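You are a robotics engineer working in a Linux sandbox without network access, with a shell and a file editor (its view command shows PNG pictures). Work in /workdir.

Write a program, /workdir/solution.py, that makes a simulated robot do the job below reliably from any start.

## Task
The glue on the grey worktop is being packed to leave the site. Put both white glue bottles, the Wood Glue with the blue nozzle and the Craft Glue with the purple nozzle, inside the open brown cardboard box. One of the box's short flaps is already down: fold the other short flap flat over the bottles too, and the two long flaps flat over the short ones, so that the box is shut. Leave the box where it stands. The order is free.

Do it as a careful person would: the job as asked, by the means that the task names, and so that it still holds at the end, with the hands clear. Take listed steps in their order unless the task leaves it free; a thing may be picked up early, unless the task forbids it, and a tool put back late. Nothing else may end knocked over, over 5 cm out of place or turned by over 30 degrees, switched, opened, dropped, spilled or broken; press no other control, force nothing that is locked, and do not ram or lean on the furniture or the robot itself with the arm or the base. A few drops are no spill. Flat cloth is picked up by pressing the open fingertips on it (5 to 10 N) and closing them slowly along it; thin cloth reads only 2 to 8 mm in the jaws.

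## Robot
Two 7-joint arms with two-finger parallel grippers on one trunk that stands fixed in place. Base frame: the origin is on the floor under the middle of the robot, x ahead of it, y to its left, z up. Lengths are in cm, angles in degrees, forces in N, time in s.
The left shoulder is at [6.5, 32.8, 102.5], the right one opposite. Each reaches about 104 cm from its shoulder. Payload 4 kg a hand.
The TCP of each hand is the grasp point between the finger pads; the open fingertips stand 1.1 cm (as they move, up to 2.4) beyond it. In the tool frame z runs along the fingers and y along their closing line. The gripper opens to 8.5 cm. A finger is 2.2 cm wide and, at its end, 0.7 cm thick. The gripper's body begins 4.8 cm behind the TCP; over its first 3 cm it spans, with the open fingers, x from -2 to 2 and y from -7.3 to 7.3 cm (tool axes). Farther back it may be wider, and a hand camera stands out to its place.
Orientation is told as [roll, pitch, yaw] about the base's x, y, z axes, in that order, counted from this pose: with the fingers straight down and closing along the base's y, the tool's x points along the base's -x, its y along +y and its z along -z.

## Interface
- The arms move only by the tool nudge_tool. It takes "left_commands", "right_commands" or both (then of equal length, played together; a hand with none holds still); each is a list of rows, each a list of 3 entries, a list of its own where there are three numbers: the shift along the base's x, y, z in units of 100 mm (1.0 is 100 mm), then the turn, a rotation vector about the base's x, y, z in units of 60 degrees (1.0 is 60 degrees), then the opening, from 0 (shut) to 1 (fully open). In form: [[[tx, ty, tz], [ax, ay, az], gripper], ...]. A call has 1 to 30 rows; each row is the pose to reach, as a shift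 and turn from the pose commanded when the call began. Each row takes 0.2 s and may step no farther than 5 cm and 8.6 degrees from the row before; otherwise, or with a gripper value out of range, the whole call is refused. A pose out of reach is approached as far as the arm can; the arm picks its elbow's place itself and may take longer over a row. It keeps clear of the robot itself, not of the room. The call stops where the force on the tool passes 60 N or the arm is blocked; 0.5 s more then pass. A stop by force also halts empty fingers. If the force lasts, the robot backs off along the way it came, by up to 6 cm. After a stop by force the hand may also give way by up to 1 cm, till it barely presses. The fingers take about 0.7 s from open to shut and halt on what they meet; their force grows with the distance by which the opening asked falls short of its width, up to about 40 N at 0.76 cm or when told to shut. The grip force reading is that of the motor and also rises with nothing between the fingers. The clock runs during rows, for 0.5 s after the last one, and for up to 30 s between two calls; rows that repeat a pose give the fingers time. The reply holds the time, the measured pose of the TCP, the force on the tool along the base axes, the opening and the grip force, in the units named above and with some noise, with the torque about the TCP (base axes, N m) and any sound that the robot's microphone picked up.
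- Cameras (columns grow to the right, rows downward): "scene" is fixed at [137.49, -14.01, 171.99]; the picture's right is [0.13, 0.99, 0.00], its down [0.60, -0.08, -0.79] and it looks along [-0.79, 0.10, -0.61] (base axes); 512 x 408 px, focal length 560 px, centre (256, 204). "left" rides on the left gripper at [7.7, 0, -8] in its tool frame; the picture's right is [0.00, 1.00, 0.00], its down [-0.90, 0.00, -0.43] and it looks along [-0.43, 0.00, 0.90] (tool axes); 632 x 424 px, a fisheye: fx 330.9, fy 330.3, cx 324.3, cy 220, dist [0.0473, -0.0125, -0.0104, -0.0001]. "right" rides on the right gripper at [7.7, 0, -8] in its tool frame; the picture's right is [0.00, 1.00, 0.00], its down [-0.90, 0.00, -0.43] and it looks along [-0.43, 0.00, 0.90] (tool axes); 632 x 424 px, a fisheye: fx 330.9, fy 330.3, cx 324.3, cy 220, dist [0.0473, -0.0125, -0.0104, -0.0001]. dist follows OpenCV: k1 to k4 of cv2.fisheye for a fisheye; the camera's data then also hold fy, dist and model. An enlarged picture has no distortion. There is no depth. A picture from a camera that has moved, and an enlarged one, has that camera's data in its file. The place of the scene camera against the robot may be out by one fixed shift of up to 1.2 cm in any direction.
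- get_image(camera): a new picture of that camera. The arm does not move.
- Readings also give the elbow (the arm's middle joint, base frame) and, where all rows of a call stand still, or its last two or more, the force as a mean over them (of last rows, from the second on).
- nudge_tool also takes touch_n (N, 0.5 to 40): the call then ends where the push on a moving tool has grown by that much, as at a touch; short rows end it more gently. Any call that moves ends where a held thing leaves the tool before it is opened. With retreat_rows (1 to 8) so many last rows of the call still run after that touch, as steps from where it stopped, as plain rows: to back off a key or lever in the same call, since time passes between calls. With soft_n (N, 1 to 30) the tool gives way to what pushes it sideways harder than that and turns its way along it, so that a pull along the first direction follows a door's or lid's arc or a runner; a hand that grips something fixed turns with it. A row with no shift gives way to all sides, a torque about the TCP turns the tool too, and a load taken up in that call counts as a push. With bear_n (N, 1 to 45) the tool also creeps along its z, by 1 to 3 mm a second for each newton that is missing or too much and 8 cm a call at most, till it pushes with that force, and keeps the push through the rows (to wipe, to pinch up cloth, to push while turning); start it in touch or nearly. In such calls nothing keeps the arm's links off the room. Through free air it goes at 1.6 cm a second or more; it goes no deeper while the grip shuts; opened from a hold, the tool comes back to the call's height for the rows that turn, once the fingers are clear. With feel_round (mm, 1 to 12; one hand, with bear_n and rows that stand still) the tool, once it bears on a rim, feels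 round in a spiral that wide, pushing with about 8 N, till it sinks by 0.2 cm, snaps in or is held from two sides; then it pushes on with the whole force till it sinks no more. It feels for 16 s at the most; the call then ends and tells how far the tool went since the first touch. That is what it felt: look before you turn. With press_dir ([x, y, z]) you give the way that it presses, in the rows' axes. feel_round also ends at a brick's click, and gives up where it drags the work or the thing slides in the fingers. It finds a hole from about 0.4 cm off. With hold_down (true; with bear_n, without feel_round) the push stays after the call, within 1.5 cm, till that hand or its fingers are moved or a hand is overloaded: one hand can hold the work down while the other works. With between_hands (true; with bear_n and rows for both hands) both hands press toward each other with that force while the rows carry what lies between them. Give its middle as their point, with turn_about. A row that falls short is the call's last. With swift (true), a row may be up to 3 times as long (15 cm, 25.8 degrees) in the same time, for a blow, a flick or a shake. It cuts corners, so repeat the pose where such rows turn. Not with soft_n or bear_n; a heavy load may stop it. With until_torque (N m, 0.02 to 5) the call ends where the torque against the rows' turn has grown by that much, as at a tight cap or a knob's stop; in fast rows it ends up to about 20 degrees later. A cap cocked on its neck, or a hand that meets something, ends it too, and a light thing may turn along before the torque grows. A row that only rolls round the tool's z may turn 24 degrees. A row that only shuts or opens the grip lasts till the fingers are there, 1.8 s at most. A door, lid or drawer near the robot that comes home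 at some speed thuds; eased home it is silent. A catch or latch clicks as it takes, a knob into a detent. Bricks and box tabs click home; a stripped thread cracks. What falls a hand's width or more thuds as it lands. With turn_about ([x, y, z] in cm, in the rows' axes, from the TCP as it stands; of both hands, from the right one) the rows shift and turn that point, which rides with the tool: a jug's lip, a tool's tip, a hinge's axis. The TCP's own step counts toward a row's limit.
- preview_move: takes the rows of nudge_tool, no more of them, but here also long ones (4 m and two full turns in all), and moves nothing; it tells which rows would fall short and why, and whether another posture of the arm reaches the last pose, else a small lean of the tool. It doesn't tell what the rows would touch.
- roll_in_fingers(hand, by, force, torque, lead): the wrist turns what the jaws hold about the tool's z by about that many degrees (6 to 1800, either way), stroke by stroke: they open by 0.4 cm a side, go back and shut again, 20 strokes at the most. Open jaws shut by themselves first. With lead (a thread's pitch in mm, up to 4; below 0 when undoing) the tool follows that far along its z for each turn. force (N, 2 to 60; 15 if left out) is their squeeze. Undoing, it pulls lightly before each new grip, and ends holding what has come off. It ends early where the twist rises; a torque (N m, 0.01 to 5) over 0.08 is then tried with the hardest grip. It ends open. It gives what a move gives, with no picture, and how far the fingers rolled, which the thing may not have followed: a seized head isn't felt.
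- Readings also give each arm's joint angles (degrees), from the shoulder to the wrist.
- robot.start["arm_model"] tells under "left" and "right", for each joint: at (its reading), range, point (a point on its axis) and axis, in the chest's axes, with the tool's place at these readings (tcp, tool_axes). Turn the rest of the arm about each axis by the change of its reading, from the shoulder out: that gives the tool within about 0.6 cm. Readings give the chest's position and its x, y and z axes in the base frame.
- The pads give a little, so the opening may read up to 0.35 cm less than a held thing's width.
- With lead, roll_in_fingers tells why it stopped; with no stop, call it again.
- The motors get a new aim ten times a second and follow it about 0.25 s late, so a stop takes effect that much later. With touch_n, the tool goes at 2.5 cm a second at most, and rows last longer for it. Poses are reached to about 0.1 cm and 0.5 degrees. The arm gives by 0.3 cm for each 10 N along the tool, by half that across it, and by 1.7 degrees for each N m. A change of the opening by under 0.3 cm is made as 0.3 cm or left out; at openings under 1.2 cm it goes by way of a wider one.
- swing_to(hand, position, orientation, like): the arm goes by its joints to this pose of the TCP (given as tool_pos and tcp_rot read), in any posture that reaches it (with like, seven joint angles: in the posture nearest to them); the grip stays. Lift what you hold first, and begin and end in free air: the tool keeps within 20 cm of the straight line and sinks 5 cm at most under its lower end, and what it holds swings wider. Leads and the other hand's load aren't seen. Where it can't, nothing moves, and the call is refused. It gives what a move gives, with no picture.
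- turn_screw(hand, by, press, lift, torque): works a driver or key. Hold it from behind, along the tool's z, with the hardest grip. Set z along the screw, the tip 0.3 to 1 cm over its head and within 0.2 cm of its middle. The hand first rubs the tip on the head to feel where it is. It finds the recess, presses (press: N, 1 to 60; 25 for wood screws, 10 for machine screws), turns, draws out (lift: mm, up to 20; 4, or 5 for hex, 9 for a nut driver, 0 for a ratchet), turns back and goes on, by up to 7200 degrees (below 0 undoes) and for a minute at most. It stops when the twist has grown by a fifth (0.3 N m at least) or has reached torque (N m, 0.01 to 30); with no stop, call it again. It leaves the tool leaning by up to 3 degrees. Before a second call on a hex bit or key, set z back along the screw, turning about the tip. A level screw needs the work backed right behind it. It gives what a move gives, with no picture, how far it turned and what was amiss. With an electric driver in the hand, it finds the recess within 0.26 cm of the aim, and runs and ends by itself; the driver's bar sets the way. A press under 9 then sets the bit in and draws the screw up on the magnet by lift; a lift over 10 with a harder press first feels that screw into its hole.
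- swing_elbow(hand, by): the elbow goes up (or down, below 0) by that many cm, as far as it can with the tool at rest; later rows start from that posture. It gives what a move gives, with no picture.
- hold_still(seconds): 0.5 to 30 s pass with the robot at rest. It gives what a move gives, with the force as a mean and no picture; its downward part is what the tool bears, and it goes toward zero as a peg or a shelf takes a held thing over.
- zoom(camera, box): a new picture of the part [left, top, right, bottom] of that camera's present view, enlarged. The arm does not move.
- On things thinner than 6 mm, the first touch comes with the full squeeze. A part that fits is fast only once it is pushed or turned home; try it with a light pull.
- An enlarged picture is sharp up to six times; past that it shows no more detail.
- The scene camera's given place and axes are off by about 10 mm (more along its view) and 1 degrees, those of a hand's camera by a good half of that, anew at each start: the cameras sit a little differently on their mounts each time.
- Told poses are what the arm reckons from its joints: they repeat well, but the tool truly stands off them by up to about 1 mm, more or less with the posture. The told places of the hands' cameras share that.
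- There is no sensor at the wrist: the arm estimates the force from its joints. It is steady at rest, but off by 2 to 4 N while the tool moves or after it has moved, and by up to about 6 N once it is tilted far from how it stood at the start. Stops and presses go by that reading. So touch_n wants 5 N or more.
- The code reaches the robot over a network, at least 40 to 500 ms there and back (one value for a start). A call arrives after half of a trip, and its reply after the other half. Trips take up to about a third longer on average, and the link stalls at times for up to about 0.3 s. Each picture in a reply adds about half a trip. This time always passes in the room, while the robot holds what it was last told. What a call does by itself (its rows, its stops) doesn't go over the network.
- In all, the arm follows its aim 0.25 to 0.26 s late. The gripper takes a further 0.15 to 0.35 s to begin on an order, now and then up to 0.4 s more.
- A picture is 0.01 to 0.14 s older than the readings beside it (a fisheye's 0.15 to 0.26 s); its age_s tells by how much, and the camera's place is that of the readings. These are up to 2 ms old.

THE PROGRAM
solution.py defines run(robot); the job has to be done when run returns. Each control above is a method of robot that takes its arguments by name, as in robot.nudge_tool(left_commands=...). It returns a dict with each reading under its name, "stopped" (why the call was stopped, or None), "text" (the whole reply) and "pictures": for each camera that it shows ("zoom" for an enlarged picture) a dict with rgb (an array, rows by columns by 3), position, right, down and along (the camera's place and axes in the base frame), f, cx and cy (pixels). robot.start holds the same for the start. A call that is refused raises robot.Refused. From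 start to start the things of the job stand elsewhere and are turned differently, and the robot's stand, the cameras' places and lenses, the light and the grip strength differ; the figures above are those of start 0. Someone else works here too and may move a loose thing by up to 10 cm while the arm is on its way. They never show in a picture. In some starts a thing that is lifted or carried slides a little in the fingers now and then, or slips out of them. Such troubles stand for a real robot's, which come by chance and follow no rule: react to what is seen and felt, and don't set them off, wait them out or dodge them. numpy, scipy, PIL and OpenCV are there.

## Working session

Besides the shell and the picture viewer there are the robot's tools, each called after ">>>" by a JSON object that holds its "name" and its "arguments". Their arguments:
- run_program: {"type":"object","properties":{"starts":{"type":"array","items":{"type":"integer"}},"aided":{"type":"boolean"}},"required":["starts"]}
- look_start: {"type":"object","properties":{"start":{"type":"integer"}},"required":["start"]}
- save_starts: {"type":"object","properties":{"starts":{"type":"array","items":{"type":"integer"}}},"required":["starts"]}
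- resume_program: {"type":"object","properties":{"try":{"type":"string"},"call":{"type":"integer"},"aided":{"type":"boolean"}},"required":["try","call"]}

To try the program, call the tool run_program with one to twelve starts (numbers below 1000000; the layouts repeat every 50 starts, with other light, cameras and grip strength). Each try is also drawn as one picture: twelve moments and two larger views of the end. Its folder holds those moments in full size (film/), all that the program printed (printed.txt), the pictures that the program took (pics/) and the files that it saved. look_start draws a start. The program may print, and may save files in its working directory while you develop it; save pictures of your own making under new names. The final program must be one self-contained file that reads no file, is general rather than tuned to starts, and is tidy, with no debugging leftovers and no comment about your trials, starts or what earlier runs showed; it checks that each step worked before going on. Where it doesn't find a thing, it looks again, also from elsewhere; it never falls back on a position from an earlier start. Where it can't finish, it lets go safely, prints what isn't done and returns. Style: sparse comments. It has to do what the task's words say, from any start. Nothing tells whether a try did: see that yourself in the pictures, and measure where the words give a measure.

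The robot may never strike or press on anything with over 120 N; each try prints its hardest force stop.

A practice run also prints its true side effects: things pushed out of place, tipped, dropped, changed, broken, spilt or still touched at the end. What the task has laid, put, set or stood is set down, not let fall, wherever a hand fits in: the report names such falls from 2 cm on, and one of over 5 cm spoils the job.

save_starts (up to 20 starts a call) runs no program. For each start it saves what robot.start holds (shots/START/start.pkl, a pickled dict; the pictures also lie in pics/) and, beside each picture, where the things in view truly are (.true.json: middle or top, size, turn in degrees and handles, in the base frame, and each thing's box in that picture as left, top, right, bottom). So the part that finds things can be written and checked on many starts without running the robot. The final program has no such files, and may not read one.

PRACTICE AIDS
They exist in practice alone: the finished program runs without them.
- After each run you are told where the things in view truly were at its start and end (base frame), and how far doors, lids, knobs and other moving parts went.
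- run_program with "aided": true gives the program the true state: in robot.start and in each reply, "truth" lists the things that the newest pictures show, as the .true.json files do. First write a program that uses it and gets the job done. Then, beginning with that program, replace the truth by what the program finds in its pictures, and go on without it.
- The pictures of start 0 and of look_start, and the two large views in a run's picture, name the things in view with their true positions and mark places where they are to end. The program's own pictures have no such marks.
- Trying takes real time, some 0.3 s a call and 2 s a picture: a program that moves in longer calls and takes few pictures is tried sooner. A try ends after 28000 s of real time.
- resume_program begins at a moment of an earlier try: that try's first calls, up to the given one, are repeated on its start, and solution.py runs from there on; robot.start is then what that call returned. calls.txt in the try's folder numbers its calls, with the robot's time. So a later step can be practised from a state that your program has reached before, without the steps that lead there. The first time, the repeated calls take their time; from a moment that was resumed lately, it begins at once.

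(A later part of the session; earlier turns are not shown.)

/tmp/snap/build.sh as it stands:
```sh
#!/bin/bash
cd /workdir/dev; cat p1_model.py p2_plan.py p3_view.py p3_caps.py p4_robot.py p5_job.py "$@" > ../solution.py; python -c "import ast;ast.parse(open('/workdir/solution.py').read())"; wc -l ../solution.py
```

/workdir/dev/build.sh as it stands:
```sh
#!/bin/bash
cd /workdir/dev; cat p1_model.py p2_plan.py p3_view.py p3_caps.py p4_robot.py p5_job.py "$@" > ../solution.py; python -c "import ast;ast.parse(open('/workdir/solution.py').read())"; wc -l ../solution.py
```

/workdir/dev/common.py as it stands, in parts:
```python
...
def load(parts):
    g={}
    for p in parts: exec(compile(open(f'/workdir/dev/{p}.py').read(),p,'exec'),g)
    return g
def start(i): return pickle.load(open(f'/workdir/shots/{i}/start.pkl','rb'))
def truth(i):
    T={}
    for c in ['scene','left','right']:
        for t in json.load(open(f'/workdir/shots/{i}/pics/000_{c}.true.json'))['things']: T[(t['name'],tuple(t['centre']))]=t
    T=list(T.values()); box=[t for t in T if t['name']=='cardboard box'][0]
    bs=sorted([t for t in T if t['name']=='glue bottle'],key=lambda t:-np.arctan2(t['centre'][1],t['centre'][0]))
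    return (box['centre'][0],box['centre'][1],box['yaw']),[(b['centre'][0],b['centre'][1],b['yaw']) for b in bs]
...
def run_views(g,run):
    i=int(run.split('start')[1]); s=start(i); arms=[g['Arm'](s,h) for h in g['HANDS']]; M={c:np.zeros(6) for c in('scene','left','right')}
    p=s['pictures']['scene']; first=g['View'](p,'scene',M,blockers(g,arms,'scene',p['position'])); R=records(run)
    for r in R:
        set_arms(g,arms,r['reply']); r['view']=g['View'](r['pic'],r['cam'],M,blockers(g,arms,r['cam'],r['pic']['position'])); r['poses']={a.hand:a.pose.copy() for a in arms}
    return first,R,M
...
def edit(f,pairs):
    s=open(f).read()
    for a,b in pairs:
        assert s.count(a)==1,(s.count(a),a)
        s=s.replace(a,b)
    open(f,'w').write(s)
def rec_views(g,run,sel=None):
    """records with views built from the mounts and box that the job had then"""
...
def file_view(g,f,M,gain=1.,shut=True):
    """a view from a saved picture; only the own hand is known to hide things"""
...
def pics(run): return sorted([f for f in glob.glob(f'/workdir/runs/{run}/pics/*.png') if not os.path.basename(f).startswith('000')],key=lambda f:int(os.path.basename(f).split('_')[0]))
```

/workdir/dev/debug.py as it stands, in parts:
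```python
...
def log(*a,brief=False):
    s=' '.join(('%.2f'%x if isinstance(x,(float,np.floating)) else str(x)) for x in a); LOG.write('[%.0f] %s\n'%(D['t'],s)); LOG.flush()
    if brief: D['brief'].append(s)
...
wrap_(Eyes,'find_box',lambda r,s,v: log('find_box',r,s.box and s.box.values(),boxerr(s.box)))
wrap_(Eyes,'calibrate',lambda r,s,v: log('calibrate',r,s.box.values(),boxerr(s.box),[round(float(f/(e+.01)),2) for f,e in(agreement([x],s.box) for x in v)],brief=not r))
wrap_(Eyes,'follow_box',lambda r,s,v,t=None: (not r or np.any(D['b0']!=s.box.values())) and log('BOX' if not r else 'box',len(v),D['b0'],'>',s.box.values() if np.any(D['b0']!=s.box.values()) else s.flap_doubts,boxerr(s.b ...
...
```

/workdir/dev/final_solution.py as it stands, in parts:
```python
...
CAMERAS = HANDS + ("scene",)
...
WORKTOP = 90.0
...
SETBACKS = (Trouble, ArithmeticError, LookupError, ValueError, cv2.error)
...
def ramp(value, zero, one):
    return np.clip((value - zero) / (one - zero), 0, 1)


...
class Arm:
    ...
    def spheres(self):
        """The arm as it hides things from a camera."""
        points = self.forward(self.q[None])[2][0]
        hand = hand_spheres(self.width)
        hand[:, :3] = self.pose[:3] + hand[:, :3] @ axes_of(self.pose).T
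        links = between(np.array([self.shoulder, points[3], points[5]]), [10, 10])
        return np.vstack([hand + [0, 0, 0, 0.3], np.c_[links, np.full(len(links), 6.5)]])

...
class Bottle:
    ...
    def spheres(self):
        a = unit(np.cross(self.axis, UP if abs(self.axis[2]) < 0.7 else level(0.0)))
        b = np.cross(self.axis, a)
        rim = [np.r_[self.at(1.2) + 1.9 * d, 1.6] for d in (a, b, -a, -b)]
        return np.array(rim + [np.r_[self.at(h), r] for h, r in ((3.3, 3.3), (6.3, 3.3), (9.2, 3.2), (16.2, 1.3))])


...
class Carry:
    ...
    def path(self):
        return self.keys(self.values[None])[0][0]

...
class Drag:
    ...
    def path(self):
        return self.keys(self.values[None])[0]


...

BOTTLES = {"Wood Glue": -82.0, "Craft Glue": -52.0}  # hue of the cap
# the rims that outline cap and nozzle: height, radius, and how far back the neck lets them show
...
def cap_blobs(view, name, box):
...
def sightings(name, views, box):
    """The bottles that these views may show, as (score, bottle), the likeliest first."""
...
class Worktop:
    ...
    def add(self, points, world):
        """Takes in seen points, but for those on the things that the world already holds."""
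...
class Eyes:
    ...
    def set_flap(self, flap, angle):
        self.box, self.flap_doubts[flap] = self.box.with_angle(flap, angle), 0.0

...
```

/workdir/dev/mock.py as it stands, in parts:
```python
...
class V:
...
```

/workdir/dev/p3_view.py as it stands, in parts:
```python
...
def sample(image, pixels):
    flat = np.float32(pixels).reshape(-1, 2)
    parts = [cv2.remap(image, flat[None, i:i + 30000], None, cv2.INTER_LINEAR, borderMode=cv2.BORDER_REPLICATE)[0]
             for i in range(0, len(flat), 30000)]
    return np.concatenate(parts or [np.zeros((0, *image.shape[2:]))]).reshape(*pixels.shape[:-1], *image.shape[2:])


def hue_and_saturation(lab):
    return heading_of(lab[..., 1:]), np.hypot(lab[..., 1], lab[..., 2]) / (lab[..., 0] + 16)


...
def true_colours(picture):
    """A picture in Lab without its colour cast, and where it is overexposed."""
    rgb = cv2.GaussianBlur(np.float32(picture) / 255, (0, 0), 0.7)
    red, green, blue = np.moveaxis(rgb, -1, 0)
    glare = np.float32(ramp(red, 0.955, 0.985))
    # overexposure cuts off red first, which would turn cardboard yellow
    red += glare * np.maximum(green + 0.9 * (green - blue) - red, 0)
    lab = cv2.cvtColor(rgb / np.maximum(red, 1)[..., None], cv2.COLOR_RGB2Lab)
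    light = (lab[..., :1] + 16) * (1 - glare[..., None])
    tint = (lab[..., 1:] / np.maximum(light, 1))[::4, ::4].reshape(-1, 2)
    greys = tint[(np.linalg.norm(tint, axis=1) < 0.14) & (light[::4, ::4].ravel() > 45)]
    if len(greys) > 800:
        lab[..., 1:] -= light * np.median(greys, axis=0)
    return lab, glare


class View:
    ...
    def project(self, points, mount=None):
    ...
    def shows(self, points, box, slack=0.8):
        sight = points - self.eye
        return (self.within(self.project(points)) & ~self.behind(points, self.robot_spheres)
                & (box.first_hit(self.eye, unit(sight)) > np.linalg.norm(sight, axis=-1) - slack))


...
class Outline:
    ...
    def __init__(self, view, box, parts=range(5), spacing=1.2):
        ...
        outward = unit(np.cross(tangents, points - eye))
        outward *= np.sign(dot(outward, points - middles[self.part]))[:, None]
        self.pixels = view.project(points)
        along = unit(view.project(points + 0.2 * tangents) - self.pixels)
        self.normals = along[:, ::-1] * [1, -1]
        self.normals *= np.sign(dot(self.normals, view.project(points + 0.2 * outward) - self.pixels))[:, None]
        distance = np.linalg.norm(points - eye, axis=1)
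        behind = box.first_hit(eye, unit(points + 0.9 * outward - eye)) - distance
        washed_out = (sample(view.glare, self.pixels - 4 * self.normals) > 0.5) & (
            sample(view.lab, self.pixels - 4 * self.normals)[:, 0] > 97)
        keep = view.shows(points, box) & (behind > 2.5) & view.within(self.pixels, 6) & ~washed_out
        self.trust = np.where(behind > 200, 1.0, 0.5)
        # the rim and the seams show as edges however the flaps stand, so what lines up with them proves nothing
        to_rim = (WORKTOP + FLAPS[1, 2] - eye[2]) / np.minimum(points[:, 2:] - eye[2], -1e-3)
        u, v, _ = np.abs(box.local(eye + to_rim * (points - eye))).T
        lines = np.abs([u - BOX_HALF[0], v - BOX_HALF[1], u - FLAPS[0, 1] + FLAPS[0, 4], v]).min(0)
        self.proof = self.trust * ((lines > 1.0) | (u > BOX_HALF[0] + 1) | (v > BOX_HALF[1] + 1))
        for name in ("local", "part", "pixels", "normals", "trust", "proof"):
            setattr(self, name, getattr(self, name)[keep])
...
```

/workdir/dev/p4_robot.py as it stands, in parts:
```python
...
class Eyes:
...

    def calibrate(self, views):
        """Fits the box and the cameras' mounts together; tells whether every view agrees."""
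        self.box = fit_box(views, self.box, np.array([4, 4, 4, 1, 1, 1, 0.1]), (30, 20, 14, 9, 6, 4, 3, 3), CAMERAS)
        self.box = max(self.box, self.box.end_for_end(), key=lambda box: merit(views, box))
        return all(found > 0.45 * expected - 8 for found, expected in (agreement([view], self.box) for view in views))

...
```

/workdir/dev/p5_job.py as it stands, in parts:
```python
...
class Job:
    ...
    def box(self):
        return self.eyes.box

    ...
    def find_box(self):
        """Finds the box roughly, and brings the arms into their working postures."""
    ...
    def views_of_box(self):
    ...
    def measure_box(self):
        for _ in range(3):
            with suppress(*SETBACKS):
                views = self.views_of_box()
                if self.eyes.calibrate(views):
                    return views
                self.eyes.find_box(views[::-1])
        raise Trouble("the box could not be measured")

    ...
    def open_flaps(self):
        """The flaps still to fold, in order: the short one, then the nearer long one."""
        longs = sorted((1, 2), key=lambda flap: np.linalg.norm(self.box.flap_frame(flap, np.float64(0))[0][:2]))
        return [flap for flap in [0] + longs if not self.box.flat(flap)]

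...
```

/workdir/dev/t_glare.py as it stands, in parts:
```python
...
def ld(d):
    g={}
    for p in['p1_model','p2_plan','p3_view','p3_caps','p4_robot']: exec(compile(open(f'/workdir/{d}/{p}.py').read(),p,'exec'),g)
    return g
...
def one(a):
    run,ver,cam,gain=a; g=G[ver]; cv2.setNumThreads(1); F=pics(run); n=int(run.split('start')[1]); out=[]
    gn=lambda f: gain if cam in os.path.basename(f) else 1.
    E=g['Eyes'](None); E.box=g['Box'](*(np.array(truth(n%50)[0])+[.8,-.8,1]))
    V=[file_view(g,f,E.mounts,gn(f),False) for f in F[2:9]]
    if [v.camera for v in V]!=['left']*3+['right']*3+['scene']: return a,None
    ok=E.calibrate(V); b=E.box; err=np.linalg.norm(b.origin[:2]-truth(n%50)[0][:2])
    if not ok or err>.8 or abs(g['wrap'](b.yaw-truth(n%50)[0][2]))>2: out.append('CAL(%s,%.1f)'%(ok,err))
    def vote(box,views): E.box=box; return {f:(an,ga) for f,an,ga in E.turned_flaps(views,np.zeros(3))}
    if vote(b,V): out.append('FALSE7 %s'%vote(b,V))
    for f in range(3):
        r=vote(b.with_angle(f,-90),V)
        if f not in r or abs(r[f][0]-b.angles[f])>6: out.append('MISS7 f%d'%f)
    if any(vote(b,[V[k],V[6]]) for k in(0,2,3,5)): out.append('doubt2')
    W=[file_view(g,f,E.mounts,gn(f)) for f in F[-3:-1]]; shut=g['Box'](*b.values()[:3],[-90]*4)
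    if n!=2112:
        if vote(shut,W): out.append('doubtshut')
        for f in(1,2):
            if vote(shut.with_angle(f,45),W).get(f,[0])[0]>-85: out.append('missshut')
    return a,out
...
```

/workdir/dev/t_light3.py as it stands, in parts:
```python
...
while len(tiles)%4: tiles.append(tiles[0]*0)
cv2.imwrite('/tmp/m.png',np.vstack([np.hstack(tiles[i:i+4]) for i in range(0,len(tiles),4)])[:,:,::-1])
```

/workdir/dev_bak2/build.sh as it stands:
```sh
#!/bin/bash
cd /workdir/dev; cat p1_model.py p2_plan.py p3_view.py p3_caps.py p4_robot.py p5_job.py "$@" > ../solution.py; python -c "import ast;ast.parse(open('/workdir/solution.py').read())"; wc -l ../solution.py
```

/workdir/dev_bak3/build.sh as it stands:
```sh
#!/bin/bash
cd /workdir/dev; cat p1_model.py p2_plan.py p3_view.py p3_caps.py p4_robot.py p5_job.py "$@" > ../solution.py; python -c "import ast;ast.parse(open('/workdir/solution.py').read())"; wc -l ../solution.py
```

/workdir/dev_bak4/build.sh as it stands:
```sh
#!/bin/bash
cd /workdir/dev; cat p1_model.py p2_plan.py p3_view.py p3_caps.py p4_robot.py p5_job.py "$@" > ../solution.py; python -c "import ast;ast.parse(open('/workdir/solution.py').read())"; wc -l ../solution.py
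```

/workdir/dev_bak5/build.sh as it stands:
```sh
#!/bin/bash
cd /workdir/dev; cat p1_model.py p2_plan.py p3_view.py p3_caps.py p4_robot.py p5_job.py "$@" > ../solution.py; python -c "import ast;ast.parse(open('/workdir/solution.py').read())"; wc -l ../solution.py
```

>>> {"name": "run_program", "arguments": {"starts": [345,2112], "aided": true}}

```text
start 345: the program ran to its end; ended at 509 s after 227 calls; force stops 0; side effects: none; picture: runs/043_start345/film.png
truly, at the start (base frame, cm): glue bottle middle [63.0, 54.8, 98.7], turned 12.0 degrees; cardboard box middle [65.0, 25.6, 101.3], turned 3.0 degrees; glue bottle middle [60.3, -31.3, 98.7], turned 28.0 degrees; cardboard box right flap middle [87.1, 26.8, 118.7], turned to 30.1 degrees (shut -90.0, open 60.0); cardboard box back flap middle [64.0, 44.1, 118.0], turned to 45.2 degrees (shut -90.0, open 60.0); cardboard box front flap middle [66.0, 7.1, 118.0], turned to 45.2 degrees (shut -90.0, open 60.0)
truly, at the end (base frame, cm): cardboard box middle [65.0, 25.6, 101.3], turned 3.0 degrees; cardboard box right flap middle [76.8, 26.2, 112.7], turned to -90.0 degrees (shut -90.0, open 60.0); cardboard box back flap middle [64.7, 32.5, 113.2], turned to -90.0 degrees (shut -90.0, open 60.0); cardboard box front flap middle [65.4, 18.7, 113.2], turned to -90.0 degrees (shut -90.0, open 60.0); cardboard box left flap middle [53.2, 25.0, 112.7], turned to -90.0 degrees (shut -90.0, open 60.0)
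truly, parts that move: cardboard box right flap turns from -90 (shut) to 60 (open) degrees: 30.1 at the start, -90 to 30.2 on the way, -90 at the end; cardboard box back flap turns from -90 (shut) to 60 (open) degrees: 45.2 at the start, -90 to 60 on the way, -90 at the end; cardboard box front flap turns from -90 (shut) to 60 (open) degrees: 45.2 at the start, -90 to 45.7 on the way, -90 at the end; cardboard box left flap turns from -90 (shut) to 60 (open) degrees: -90 at the start, -90 to -90 on the way, -90 at the end; sealant gun trigger slides from 0 (shut) to 28 (open) mm: -0 at the start, -0 to -0 on the way, -0 at the end; cordless brad nailer safety nose slides from 0 (shut) to 8 (open) mm: -0 at the start, -0 to -0 on the way, -0 at the end; cordless glue gun trigger slides from 0 (shut) to 16 (open) mm: -0 at the start, -0 to -0 on the way, -0 at the end; cordless glue gun switch slides from 0 (shut) to 12 (open) mm: 0 at the start, 0 to 0 on the way, 0 at the end
Both bottles are in the box and it is shut.
509s/1843s Wl:3/0.35 | GONE W [ 62.6  54.9 104.1] pic 50 | Wl:3/0.33 | Cl:3/0.32 | f1r>58:0.00 | f0l*>-20:0.58 | f0l>-90:0.26 | f2r>-90:0.07 | f1l>-90:0.07

start 2112: the program ran to its end; ended at 362 s after 136 calls; force stops 0; side effects: none; picture: runs/043_start2112/film.png
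truly, at the start (base frame, cm): glue bottle middle [82.7, 46.1, 98.7], turned -80.0 degrees; cardboard box middle [71.4, -2.9, 101.3], turned -92.0 degrees; glue bottle middle [60.5, -50.1, 98.7], turned -90.0 degrees; cardboard box right flap middle [70.6, -25.0, 118.7], turned to 30.1 degrees (shut -90.0, open 60.0); cardboard box back flap middle [89.9, -3.6, 118.0], turned to 45.2 degrees (shut -90.0, open 60.0); cardboard box front flap middle [52.9, -2.2, 118.0], turned to 45.2 degrees (shut -90.0, open 60.0); cardboard box left flap middle [71.8, 8.9, 112.7], turned to -90.0 degrees (shut -90.0, open 60.0)
truly, at the end (base frame, cm): cardboard box middle [71.4, -2.9, 101.4], turned -92.0 degrees; cardboard box right flap middle [71.0, -14.7, 112.8], turned to -90.0 degrees (shut -90.0, open 60.0); cardboard box back flap middle [78.3, -3.2, 113.2], turned to -90.0 degrees (shut -90.0, open 60.0); cardboard box front flap middle [64.5, -2.6, 113.2], turned to -90.0 degrees (shut -90.0, open 60.0)
truly, parts that move: cardboard box right flap turns from -90 (shut) to 60 (open) degrees: 30.1 at the start, -90 to 30.1 on the way, -90 at the end; cardboard box back flap turns from -90 (shut) to 60 (open) degrees: 45.2 at the start, -90 to 45.6 on the way, -90 at the end; cardboard box front flap turns from -90 (shut) to 60 (open) degrees: 45.2 at the start, -90 to 45.4 on the way, -90 at the end; cardboard box left flap turns from -90 (shut) to 60 (open) degrees: -90 at the start, -90 to -90 on the way, -90 at the end; cordless brad nailer safety nose slides from 0 (shut) to 8 (open) mm: -0 at the start, -0 to -0 on the way, -0 at the end; cordless glue gun trigger slides from 0 (shut) to 16 (open) mm: -0 at the start, -0 to -0 on the way, -0 at the end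; cordless glue gun switch slides from 0 (shut) to 12 (open) mm: 0 at the start, 0 to 0 on the way, 0 at the end; cordless glue gun stick slides from 0 (shut) to 55 (open) mm: -0 at the start, -0 to -0 on the way, -0 at the end
Both bottles are in the box and it is shut.
361s/1300s Wl:2/0.39 | Cr:3/0.38 | f0r>-90:0.01 | f2l>-90:0.01 | f1r>-90:0.55
```

```bash
cd /workdir/dev; ./build.sh; cat /tmp/cap.txt /tmp/gl.txt
```

```text
2172 ../solution.py
W 33 [1.0, 0.4, 1.6, 2.0, 2.5] lost [ 0  0  3 12 24] median err [0.71, 0.72, 0.8, 1.06, 9.0]
C 32 [1.0, 0.4, 1.6, 2.0, 2.5] lost [ 0  0  0  5 15] median err [0.4, 0.4, 0.4, 0.53, 1.24]
left 1.0 new 12 {} []
left 2.2 new 12 {'missshut': 3} []
right 2.2 new 12 {} []
scene 1.7 new 12 {} []
left 0.4 new 12 {'CAL': 1} [('2030', 'CAL(False,0.2)')]
```

```bash
cd /workdir/dev; grep "sight\|located\|GONE\|calibr" ../runs/043_start345/log.txt | cut -c1-130 | head -30; cat > t_capcol.py <<'E'
from common import *
g=load(['p1_model','p2_plan','p3_view','p3_caps']); globals().update(g)
M={c:np.zeros(6) for c in CAMERAS}
for name,i in(('Wood Glue',0),('Craft Glue',1)):
    out=[]
    for d in sorted(glob.glob('/workdir/runs/037*')):
        run=os.path.basename(d); n=int(run.split('start')[1]); b,bs=truth(n%50); cap=np.r_[bs[i][:2],WORKTOP+14.5]
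        for f in pics(run)[9:60]:
            if 'scene' in f or not 12<np.linalg.norm(cap-json.load(open(f[:-4]+'.json'))['position'])<25: continue
            v=file_view(g,f,M,1.,False); p=v.project(cap).astype(int); w=np.s_[max(p[1]-30,0):p[1]+30,max(p[0]-30,0):p[0]+30]
            h,s=hue_and_saturation(v.lab[w]); m=(np.abs(h-BOTTLES[name])<14)&(s>.33)
            if m.sum()>200: c=v.rgb[w][m].astype(float); lo=c[:,:2].min(1); out.append(np.r_[np.median(c,0),np.median((c[:,2]-lo)/np.maximum(np.abs(c[:,0]-c[:,1]),1))]); break
    print(name,np.median(out,0),'k',np.round(np.sort(np.array(out)[:,3]),2).tolist())
F=pics('043_start345'); T=[]
for k in(3,4,17,48,49,50,52,54):
    t=cv2.resize(cv2.imread(F[k-1]),(340,230),interpolation=cv2.INTER_AREA); cv2.putText(t,str(k),(3,16),0,.5,(0,0,255),2); T.append(t)
cv2.imwrite('/tmp/m.png',np.vstack([np.hstack(T[i:i+4]) for i in range(0,8,4)]))
E
python t_capcol.py
```

```text
[57] calibrate True [ 65.2  25.6   2.9  29.2  45.   44.2 -90. ] true [65.0, 25.6] 3.0 [30.1, 45.2, 45.2, -90.0] [0.95, 0.99, 0.92,
[57]   sight W 7 pic 9 0.3[ 63.3  54.9 104. ] err[0.3 0.1 0. ] tilt0/0 yaw12.0/0
[57]   sight C 7 pic 9 1.0[ 60.5 -31.3 104.1] err[ 0.2 -0.   0.1] tilt0/0 yaw28.0/0
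[57]   sight C 1 pic 11 0.3[ 60.5 -31.3 104. ] err[ 0.2 -0.   0.1] tilt0/0 yaw28.0/0
[66]   sight C 2 pic 14 2.0[ 60.6 -31.4 104. ] err[ 0.3 -0.1  0. ] tilt0/0 yaw28.0/0
[66] located Craft Glue True [ 60.6 -31.4 104. ]
[66]   sight W 1 pic 15 0.3[ 63.3  54.9 104. ] err[0.3 0.1 0.1] tilt0/0 yaw12.0/0
[75]   sight W 2 pic 18 0.8[ 63.2  54.9 104. ] 0.8[ 63.2  54.9 104. ] err[0.2 0.1 0. ] tilt0/0 yaw12.0/0
[75]   sight W 1 pic 18 0.3[ 63.3  54.9 104. ] err[0.3 0.1 0.1] tilt0/0 yaw12.0/0
[82]   sight W 2 pic 21  
[82]   sight W 1 pic 21 0.3[ 63.3  54.9 104. ] err[0.3 0.1 0. ] tilt0/0 yaw12.0/0
[88]   sight W 2 pic 24  
[88]   sight W 1 pic 24 0.3[ 63.3  54.9 104. ] err[0.3 0.1 0.1] tilt0/0 yaw12.0/0
[94]   sight W 2 pic 27  
[94]   sight W 1 pic 27 0.3[ 63.3  54.9 104. ] err[0.3 0.1 0.1] tilt0/0 yaw12.0/0
[109]   sight W 2 pic 30  
[109]   sight W 1 pic 30 0.3[ 63.3  54.9 104. ] err[0.3 0.1 0. ] tilt0/0 yaw12.0/0
[121]   sight W 2 pic 33 0.6[ 63.   54.8 103.9] err[-0. -0. -0.] tilt0/0 yaw12.0/0
[121]   sight W 1 pic 33 0.3[ 63.3  54.9 104. ] err[0.3 0.1 0.1] tilt0/0 yaw12.0/0
[128]   sight W 2 pic 36 0.5[ 62.9  54.9 104. ] 0.5[ 63.   54.9 104. ] err[-0.1  0.1  0. ] tilt0/0 yaw12.0/0
[128]   sight W 1 pic 36 0.3[ 63.3  54.9 104. ] err[0.3 0.1 0.1] tilt0/0 yaw12.0/0
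[140]   sight W 2 pic 39  
[140]   sight W 1 pic 39 0.3[ 63.3  54.9 104. ] err[0.3 0.1 0. ] tilt0/0 yaw12.0/0
[151]   sight W 2 pic 42  
[151]   sight W 1 pic 42 0.3[ 63.3  54.9 104. ] err[0.3 0.1 0.1] tilt0/0 yaw12.0/0
[156]   sight W 2 pic 45  
[156]   sight W 1 pic 45 0.3[ 63.3  54.9 104. ] err[0.3 0.1 0.1] tilt0/0 yaw12.0/0
[164]   sight W 2 pic 48 1.1[ 62.6  54.9 104.1] err[-0.4  0.1  0.1] tilt0/0 yaw12.0/0
[164] located Wood Glue True [ 62.6  54.9 104.1]
[187]   sight W 1 pic 50  
Wood Glue [ 35.5  87.8 144.8   2.2] k [2.0, 2.09, 2.1, 2.1, 2.12, 2.22, 2.22, 2.28, 2.28, 2.28, 2.35, 2.37]
Craft Glue [ 96.5  73.  135.5   2.7] k [2.06, 2.17, 2.18, 2.35, 2.38, 2.68, 2.69, 2.75, 2.92, 3.24, 3.39, 3.81]
```

View /tmp/m.png

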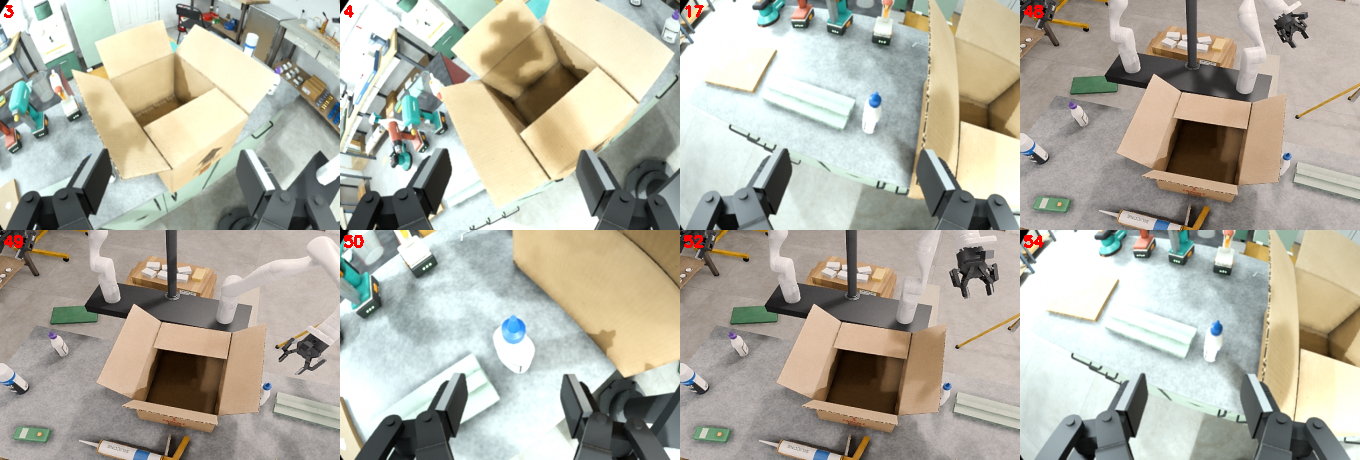

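```bash
cd /workdir/dev; cat > t_345.py <<'E'
from common import *
g=load(['p1_model','p2_plan','p3_view','p3_caps']); globals().update(g)
R=rec_views(g,'043_start345',lambda k,r: r['cam']=='left' and 15<k<75); cap=np.array([63.,54.8,104.3]); T=[]; n=ok=0
for k,r in R.items():
    v=r['view']; d=np.linalg.norm(cap-v.eye)
    if not v.shows(cap[None],r['Box']).all() or d>60: continue
    p=v.project(cap).astype(int); q=max(2,int(330/d)); w=np.s_[p[1]-q:p[1]+q+1,p[0]-q:p[0]+q+1]; h,s=hue_and_saturation(v.lab[w])
    S=sightings('Wood Glue',[v],r['Box']); good=[(round(float(a),1),round(float(np.linalg.norm(b.cap-cap+[0,0,.3])),1)) for a,b in S[:2]]; n+=1; ok+=any(e<2 and a>.4 for a,e in good)
    if len(T)<10 and (n%2 or d<30):
        print(k,'d %.0f'%d,'rgb',np.median(v.rgb[w],(0,1)),'hue',np.percentile(h,[15,50,85]),'sat',np.round(np.percentile(s,[15,50,85]),2).tolist(),good)
        q*=5; w=np.s_[max(p[1]-q,0):p[1]+q,max(p[0]-q,0):p[0]+q]; im=v.rgb.copy()
        for b in cap_blobs(v,'Wood Glue',r['Box']): cv2.circle(im,tuple(b.pixel.astype(int).tolist()),1,(255,0,0),-1)
        T.append(cv2.resize(im[w],(130,130),interpolation=cv2.INTER_CUBIC))
print(ok,'of',n); cv2.imwrite('/tmp/m.png',np.hstack(T)[:,:,::-1])
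E
python t_345.py
```

```text
16 d 40 rgb [ 87. 179. 253.] hue [-109.   -91.1  -79.6] sat [0.26, 0.5, 0.74] []
25 d 37 rgb [ 88. 189. 255.] hue [-112.4  -99.2  -88.6] sat [0.32, 0.43, 0.56] []
32 d 37 rgb [ 77. 198. 254.] hue [-117.2 -107.1  -97. ] sat [0.35, 0.41, 0.5] []
35 d 58 rgb [ 76. 175. 253.] hue [-100.9  -90.   -82.3] sat [0.37, 0.55, 0.7] [(0.1, 3.7)]
50 d 21 rgb [ 79. 184. 255.] hue [-107.7  -94.3  -83.9] sat [0.24, 0.48, 0.63] []
54 d 41 rgb [ 40. 114. 190.] hue [-82.4 -79.5 -78.7] sat [0.55, 0.7, 0.81] [(0.9, 0.2)]
57 d 21 rgb [ 39. 116. 205.] hue [-86.  -78.9 -77.6] sat [0.53, 0.74, 0.82] [(1.5, 0.1)]
58 d 15 rgb [ 41. 106. 183.] hue [-80.6 -78.4 -77. ] sat [0.53, 0.73, 0.82] [(1.7, 0.2)]
59 d 11 rgb [ 51. 130. 207.] hue [-85.9 -78.4 -76.5] sat [0.41, 0.7, 0.83] [(1.6, 0.2)]
60 d 14 rgb [ 40. 100. 150.] hue [-80.  -78.2 -76.7] sat [0.47, 0.68, 0.8] [(0.7, 2.1)]
8 of 15
```

```bash
cd /workdir/dev; python - <<'E'
from common import *
edit('p3_view.py',[
('''    glare = np.float32(ramp(red, 0.955, 0.985))
    # overexposure cuts off red first, which would turn cardboard yellow
    red += glare * np.maximum(green + 0.9 * (green - blue) - red, 0)
    lab = cv2.cvtColor(rgb / np.maximum(red, 1)[..., None], cv2.COLOR_RGB2Lab)
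''','''    glare, green_cut, blue_cut = (np.float32(ramp(channel, 0.955, 0.985)) for channel in (red, green, blue))
    # overexposure cuts off the strongest channel first, which would turn cardboard yellow and a blue cap turquoise
    red += glare * np.maximum(green + 0.9 * (green - blue) - red, 0)
    blue += blue_cut * (1 - green_cut) * np.maximum(np.minimum(red, green) + 2.3 * np.abs(red - green) - blue, 0)
    lab = cv2.cvtColor(rgb / np.maximum(np.maximum(red, blue), 1)[..., None], cv2.COLOR_RGB2Lab)
'''),
('''        washed_out = (sample(view.glare, self.pixels - 4 * self.normals) > 0.5) & (
            sample(view.lab, self.pixels - 4 * self.normals)[:, 0] > 97)
''','''        washed_out = sample(view.lab, self.pixels - 4 * self.normals)[:, 0] > 97
''')])
E
python t_345.py; time python t_capgain.py '042*' 1,0.4,1.6,2,2.5
```

```text
16 d 40 rgb [ 87. 179. 253.] hue [-81.5 -79.6 -75.9] sat [0.49, 0.69, 0.82] [(0.8, 0.2)]
25 d 37 rgb [ 88. 189. 255.] hue [-78.5 -77.  -74.3] sat [0.66, 0.74, 0.88] [(1.1, 0.2)]
32 d 37 rgb [ 77. 198. 254.] hue [-76.5 -75.4 -73. ] sat [0.77, 0.82, 0.94] [(1.0, 0.2)]
35 d 58 rgb [ 76. 175. 253.] hue [-81.5 -78.2 -75.2] sat [0.64, 0.74, 0.86] [(0.1, 4.6)]
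50 d 21 rgb [ 79. 184. 255.] hue [-81.  -77.7 -74. ] sat [0.46, 0.75, 0.88] [(1.7, 0.1)]
54 d 41 rgb [ 40. 114. 190.] hue [-81.5 -79.5 -78.7] sat [0.58, 0.7, 0.81] [(0.9, 0.2)]
57 d 21 rgb [ 39. 116. 205.] hue [-79.6 -78.2 -77.1] sat [0.63, 0.76, 0.82] [(1.7, 0.1)]
58 d 15 rgb [ 41. 106. 183.] hue [-80.1 -78.4 -77. ] sat [0.55, 0.73, 0.82] [(1.8, 0.2)]
59 d 11 rgb [ 51. 130. 207.] hue [-79.5 -77.4 -75.2] sat [0.51, 0.75, 0.87] [(1.7, 0.1)]
60 d 14 rgb [ 40. 100. 150.] hue [-80.  -78.2 -76.6] sat [0.47, 0.68, 0.8] [(0.7, 2.3)]
13 of 15
W 33 [1.0, 0.4, 1.6, 2.0, 2.5] lost [ 0  0  0  2 10] median err [0.71, 0.72, 0.7, 0.78, 0.98]
C 32 [1.0, 0.4, 1.6, 2.0, 2.5] lost [0 0 0 1 7] median err [0.4, 0.4, 0.4, 0.42, 0.61]
real	0m9.604s
user	0m17.297s
sys	0m0.138s
```

```bash
cd /workdir/dev; python - <<'E'
from common import *
edit('p4_robot.py',[
('''    def calibrate(self, views):
        """Fits the box and the cameras' mounts together; tells whether every view agrees."""
''','''    def calibrate(self, views):
        """Fits the box and the cameras' mounts together; gives the number of views that disagree."""
'''),
('''        return all(found > 0.45 * expected - 8 for found''','''        return sum(found < 0.45 * expected - 8 for found''')])
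edit('p5_job.py',[
('''        for _ in range(3):
            with suppress(*SETBACKS):
                views = self.views_of_box()
                if self.eyes.calibrate(views):
''','''        for poor_views in (0, 1, 3):
            with suppress(*SETBACKS):
                views = self.views_of_box()
                if self.eyes.calibrate(views) <= poor_views:
''')])
edit('debug.py',[("for x in v)],brief=not r))","for x in v)],brief=bool(r)))")])
edit('t_glare.py',[("ok=E.calibrate(V);","ok=E.calibrate(V)==(ver=='old');")])
E
grep -n "calibrate" mock.py p3_truth.py blind.py force.py moved.py 2>/dev/null
cat > t_findgain.py <<'E'
from common import *
import multiprocessing as mp
g=load(['p1_model','p2_plan','p3_view','p3_caps','p4_robot'])
def one(a):
    run,gain=a; cv2.setNumThreads(1); n=int(run.split('start')[1]); s=start(n%50); arms=[g['Arm'](s,h) for h in g['HANDS']]; E=g['Eyes'](None); V=[]
    for f,up in zip(pics(run)[1::-1],(11,0)):
        v=file_view(g,f,E.mounts,gain); S=np.vstack([x.spheres() for x in arms]); S[:,2]+=up*(S[:,3]<6); v.robot_spheres=S; V.append(v)
    E.find_box(V); b=truth(n%50)[0]
    return None if E.box is None else np.linalg.norm(E.box.origin[:2]-b[:2])<4 and abs(g['wrap'](2*(E.box.yaw-b[2])))<14
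if __name__=='__main__':
    runs=[os.path.basename(d) for d in sorted(glob.glob('/workdir/runs/037*'))]
    with mp.Pool(2) as P:
        for gain in(1,1.6,2,.5): print(gain,''.join('-' if r is None else 'X.'[int(r)] for r in P.map(one,[(r,gain) for r in runs],1)),flush=True)
E
timeout 450 python t_findgain.py
cat > t_tails.py <<'E'
from common import *
R={}
for f in glob.glob('/workdir/shots/*/pics/000_[lr]*.png'):
    n=int(f.split('/')[3]); im=np.float32(cv2.imread(f)); gr=im.mean(2); lab=cv2.cvtColor(im/255,cv2.COLOR_BGR2Lab); t=(lab[...,1:]/(lab[...,:1]+16)).reshape(-1,2); t=np.median(t[np.linalg.norm(t,axis=1)<.2],0)
    w=gr[330:420,10:110]; noise=np.median(np.abs(w-cv2.GaussianBlur(w,(0,0),1.2)))
    w=gr[230:360,150:500]; gm=lambda s:np.percentile(np.hypot(*np.gradient(cv2.GaussianBlur(w,(0,0),s))),99.3)
    R[(n,f.split('_')[-1][0])]=(t[0],t[1],noise,gm(.6)/gm(2.5))
K=list(R); V=np.array([R[k] for k in K])
for j,nm in enumerate(('a','b','noise','sharp')):
    o=np.argsort(V[:,j]); print(nm,'median %.3f'%np.median(V[:,j]),'low',['%d%s %.3f'%(*K[i],V[i,j]) for i in o[:3]],'high',['%d%s %.3f'%(*K[i],V[i,j]) for i in o[::-1][:3]])
E
python t_tails.py
```

```text
mock.py:58:    E.take=lambda arm=None: V(arm); E.calibrate=lambda v: True; E.follow_box=lambda v,t=None: True; E.settle_box=lambda v: None; E.map_worktop=lambda *a: None
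p3_truth.py:21:    def calibrate(s,v): s.update_box(v)
1 ............
1.6 ............
2 -..-----.---
0.5 ............
a median -0.001 low ['29l -0.050', '1506r -0.045', '1576l -0.041'] high ['311l 0.106', '317r 0.068', '25l 0.058']
b median 0.042 low ['29l -0.046', '1535l -0.045', '21l -0.030'] high ['25l 0.159', '311l 0.149', '1519r 0.144']
noise median 1.002 low ['1536l 0.501', '29r 0.517', '1565r 0.529'] high ['38l 1.898', '1501r 1.852', '19l 1.788']
sharp median 2.340 low ['17l 1.820', '1540r 1.822', '43r 1.863'] high ['340l 2.840', '1572l 2.819', '1538l 2.818']
```

```bash
cd /workdir/dev; sed -i 's/E.calibrate=lambda v: True/E.calibrate=lambda v: 0/' mock.py; cat > misread.py <<'E'

# dev only: takes the last flap to be nearly down while it stands open, to practise the recovery
MD=set(); _pf=Job.plan_fold
def plan_fold(s,flap):
    if len(s.open_flaps())==1 and not MD:
        MD.add(1); s.eyes.set_flap(flap,-85.); log('MISREAD',flap,brief=True)
    return _pf(s,flap)
Job.plan_fold=plan_fold
E
./build.sh debug.py misread.py
```

```text
2255 ../solution.py
```

>>> {"name": "run_program", "arguments": {"starts": [345,311,1540], "aided": true}}

```text
start 345: the program ran to its end; ended at 676 s after 308 calls; force stops 0; side effects: none; picture: runs/044_start345/film.png
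truly, at the start (base frame, cm): glue bottle middle [63.0, 54.8, 98.7], turned 12.0 degrees; cardboard box middle [65.0, 25.6, 101.3], turned 3.0 degrees; glue bottle middle [60.3, -31.3, 98.7], turned 28.0 degrees; cardboard box right flap middle [87.1, 26.8, 118.7], turned to 30.1 degrees (shut -90.0, open 60.0); cardboard box back flap middle [64.0, 44.1, 118.0], turned to 45.2 degrees (shut -90.0, open 60.0); cardboard box front flap middle [66.0, 7.1, 118.0], turned to 45.2 degrees (shut -90.0, open 60.0)
truly, at the end (base frame, cm): cardboard box middle [65.0, 25.6, 101.3], turned 3.0 degrees; cardboard box right flap middle [76.8, 26.2, 112.7], turned to -90.0 degrees (shut -90.0, open 60.0); cardboard box back flap middle [64.7, 32.5, 113.2], turned to -90.0 degrees (shut -90.0, open 60.0); cardboard box front flap middle [65.4, 18.7, 113.2], turned to -90.0 degrees (shut -90.0, open 60.0); cardboard box left flap middle [53.2, 25.0, 112.7], turned to -90.0 degrees (shut -90.0, open 60.0)
truly, parts that move: cardboard box right flap turns from -90 (shut) to 60 (open) degrees: 30.1 at the start, -90 to 30.2 on the way, -90 at the end; cardboard box back flap turns from -90 (shut) to 60 (open) degrees: 45.2 at the start, -90 to 60 on the way, -90 at the end; cardboard box front flap turns from -90 (shut) to 60 (open) degrees: 45.2 at the start, -90 to 45.7 on the way, -90 at the end; cardboard box left flap turns from -90 (shut) to 60 (open) degrees: -90 at the start, -90 to -90 on the way, -90 at the end; cordless brad nailer safety nose slides from 0 (shut) to 8 (open) mm: -0 at the start, -0 to -0 on the way, -0 at the end; cordless glue gun trigger slides from 0 (shut) to 16 (open) mm: -0 at the start, -0 to -0 on the way, -0 at the end; cordless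 glue gun switch slides from 0 (shut) to 12 (open) mm: 0 at the start, 0 to 0 on the way, 0 at the end; sealant gun rod slides from 0 (shut) to 135 (open) mm: 0 at the start, 0 to 0 on the way, 0 at the end
Both bottles are in the box and it is shut.
676s/1958s Wl:3/0.31 | STOP stopped in row 3 (left hand): the held thing left the tool; the commanded pose is now the measured one call 52 | TROUBLE the Wood Glue was gripped badly call 53 | GONE W [ 63.1  54.9 106.5] pic 23 | FALL W [-1 29  2] | Wl:3/0.34 | Cl:3/0.33 | STOP stopped in row 19 (left hand): the held thing left the tool; the commanded pose is now the measured one call 111 | FALL C [ -4 -27  36] | located Craft Glue True [ 74.4 -14.4  92.2][ 76 -65   0] | Cr-up-STAGE:2/0.32 | Cl:3/0.58 | STOP stopped in row 9 (left hand): the held thing left the tool; the commanded pose is now the measured one call 156 | FALL C [ -5 -40  15] | located Craft Glue True [52.5 -3.9 92.5][-67  74   0] | Cr-up-STAGE:1/0.04 | Cl:3/0.39 | f1r>58:0.00 | f0l*>-20:0.57 | f0l>-90:0.26 | f2r>-90:0.09 | MISREAD 1 | f1l>-90:0.00 | settled [ 65.2  25.7   2.8 -90.   58.  -90.  -90. ] false alarms 1 | f1l>-90:0.07

start 311: the program ran to its end; ended at 432 s after 210 calls; force stops 0; side effects: none; picture: runs/044_start311/film.png
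truly, at the start (base frame, cm): glue bottle middle [60.0, 48.4, 98.7], turned 87.0 degrees; cardboard box middle [68.0, 8.1, 101.3], turned 98.0 degrees; glue bottle middle [71.9, -52.7, 98.7], turned -22.0 degrees; cardboard box right flap middle [64.9, 30.0, 118.7], turned to 30.1 degrees (shut -90.0, open 60.0); cardboard box back flap middle [49.7, 5.5, 118.0], turned to 45.2 degrees (shut -90.0, open 60.0); cardboard box front flap middle [86.3, 10.7, 118.0], turned to 45.2 degrees (shut -90.0, open 60.0); cardboard box left flap middle [69.7, -3.6, 112.7], turned to -90.0 degrees (shut -90.0, open 60.0)
truly, at the end (base frame, cm): cardboard box middle [68.0, 8.1, 101.3], turned 98.0 degrees; cardboard box right flap middle [66.3, 19.8, 112.7], turned to -90.0 degrees (shut -90.0, open 60.0); cardboard box back flap middle [61.2, 7.1, 113.2], turned to -90.0 degrees (shut -90.0, open 60.0); cardboard box front flap middle [74.8, 9.1, 113.2], turned to -90.0 degrees (shut -90.0, open 60.0)
truly, parts that move: cardboard box right flap turns from -90 (shut) to 60 (open) degrees: 30.1 at the start, -90 to 30.1 on the way, -90 at the end; cardboard box back flap turns from -90 (shut) to 60 (open) degrees: 45.2 at the start, -90 to 45.4 on the way, -90 at the end; cardboard box front flap turns from -90 (shut) to 60 (open) degrees: 45.2 at the start, -90 to 45.6 on the way, -90 at the end; cardboard box left flap turns from -90 (shut) to 60 (open) degrees: -90 at the start, -90 to -90 on the way, -90 at the end; sealant gun trigger slides from 0 (shut) to 28 (open) mm: -0 at the start, -0 to -0 on the way, -0 at the end; cordless glue gun trigger slides from 0 (shut) to 16 (open) mm: -0 at the start, -0 to -0 on the way, -0 at the end; cordless brad nailer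 safety nose slides from 0 (shut) to 8 (open) mm: -0 at the start, -0 to -0 on the way, -0 at the end; sealant gun rod slides from 0 (shut) to 135 (open) mm: 0 at the start, 0 to 0 on the way, 0 at the end
Both bottles are in the box and it is shut.
431s/1212s Wl:3/0.33 | Cr:2/0.19 | f0l>-90:0.01 | f1l>-90:0.01 | MISREAD 2 | f2l>-90:0.01 | BOX 2 [ 68.1   8.1  97.9 -90.  -90.   58.  -90. ] > [ 68.1   8.2  97.9 -90.  -89.8  45.1 -90. ] true [68.0, 8.1] 98.0 [-90.0, -90.0, 45.6] | settled [ 68.1   8.2  97.9 -90.  -89.8  45.1 -90. ] false alarms 0 | f2l>-90:0.54

start 1540: the program ran to its end; ended at 392 s after 172 calls; force stops 0; side effects: none; picture: runs/044_start1540/film.png
truly, at the start (base frame, cm): glue bottle middle [55.9, 31.7, 98.7], turned 141.0 degrees; cardboard box middle [78.0, 0.0, 101.3], turned 180.0 degrees; glue bottle middle [64.1, -57.3, 98.7], turned -89.0 degrees; cardboard box right flap middle [55.9, 0.0, 118.7], turned to 30.1 degrees (shut -90.0, open 60.0); cardboard box back flap middle [78.0, -18.5, 118.0], turned to 45.2 degrees (shut -90.0, open 60.0); cardboard box front flap middle [78.0, 18.5, 118.0], turned to 45.2 degrees (shut -90.0, open 60.0)
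truly, at the end (base frame, cm): cardboard box middle [78.0, 0.0, 101.3], turned 180.0 degrees; cardboard box right flap middle [66.2, 0.0, 112.7], turned to -90.0 degrees (shut -90.0, open 60.0); cardboard box back flap middle [78.0, -6.9, 113.2], turned to -90.0 degrees (shut -90.0, open 60.0); cardboard box front flap middle [78.0, 6.9, 113.2], turned to -90.0 degrees (shut -90.0, open 60.0)
truly, parts that move: cardboard box right flap turns from -90 (shut) to 60 (open) degrees: 30.1 at the start, -90 to 30.1 on the way, -90 at the end; cardboard box back flap turns from -90 (shut) to 60 (open) degrees: 45.2 at the start, -90 to 45.6 on the way, -90 at the end; cardboard box front flap turns from -90 (shut) to 60 (open) degrees: 45.2 at the start, -90 to 45.4 on the way, -90 at the end; cardboard box left flap turns from -90 (shut) to 60 (open) degrees: -90 at the start, -90 to -90 on the way, -90 at the end; cordless glue gun trigger slides from 0 (shut) to 16 (open) mm: -0 at the start, -0 to -0 on the way, -0 at the end; cordless brad nailer safety nose slides from 0 (shut) to 8 (open) mm: -0 at the start, -0 to -0 on the way, -0 at the end; cordless glue gun switch slides from 0 (shut) to 12 (open) mm: 0 at the start, 0 to 0 on the way, 0 at the end; sealant gun trigger slides from 0 (shut) to 28 (open) mm: -0 at the start, -0 to -0 on the way, -0 at the end
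Both bottles are in the box and it is shut.
391s/1136s Wl:4/0.70 | Cr:3/0.65 | f0l>-90:0.01 | f2l>-90:0.11 | MISREAD 1 | f1r>-90:0.01 | BOX 2 [  78.3   -0.1 -180.   -90.    58.   -90.   -90. ] > [  78.3   -0.1 -179.9  -90.    46.4  -90.   -90. ] true [78.0, 0.0] 180.0 [-90.0, 45.6, -90.0] | settled [  78.3   -0.1 -179.9  -90.    46.4  -90.   -90. ] false alarms 0 | f1r>-90:0.07
```

```bash
cd /workdir/dev; ./build.sh; md5sum ../solution.py; for d in ../runs/044*; do grep -A12 MISREAD $d/log.txt | grep "lowered\|settled" | cut -c1-90; done; awk 'length>120' ../solution.py | wc -l
```

```text
2172 ../solution.py
53cb28668622b812c1f96a65cce01972  ../solution.py
[309]  lowered to -0.99 w 0.00
[360] settled [  78.3   -0.1 -179.9  -90.    46.4  -90.   -90. ] false alarms 0
[382]  lowered to 0.45 w 0.00
[349]  lowered to -1.01 w 0.00
[398] settled [ 68.1   8.2  97.9 -90.  -89.8  45.1 -90. ] false alarms 0
[422]  lowered to 0.23 w 0.00
[602]  lowered to -1.01 w 0.00
[646] settled [ 65.2  25.7   2.8 -90.   58.  -90.  -90. ] false alarms 1
[667]  lowered to 0.47 w 0.00
0
```

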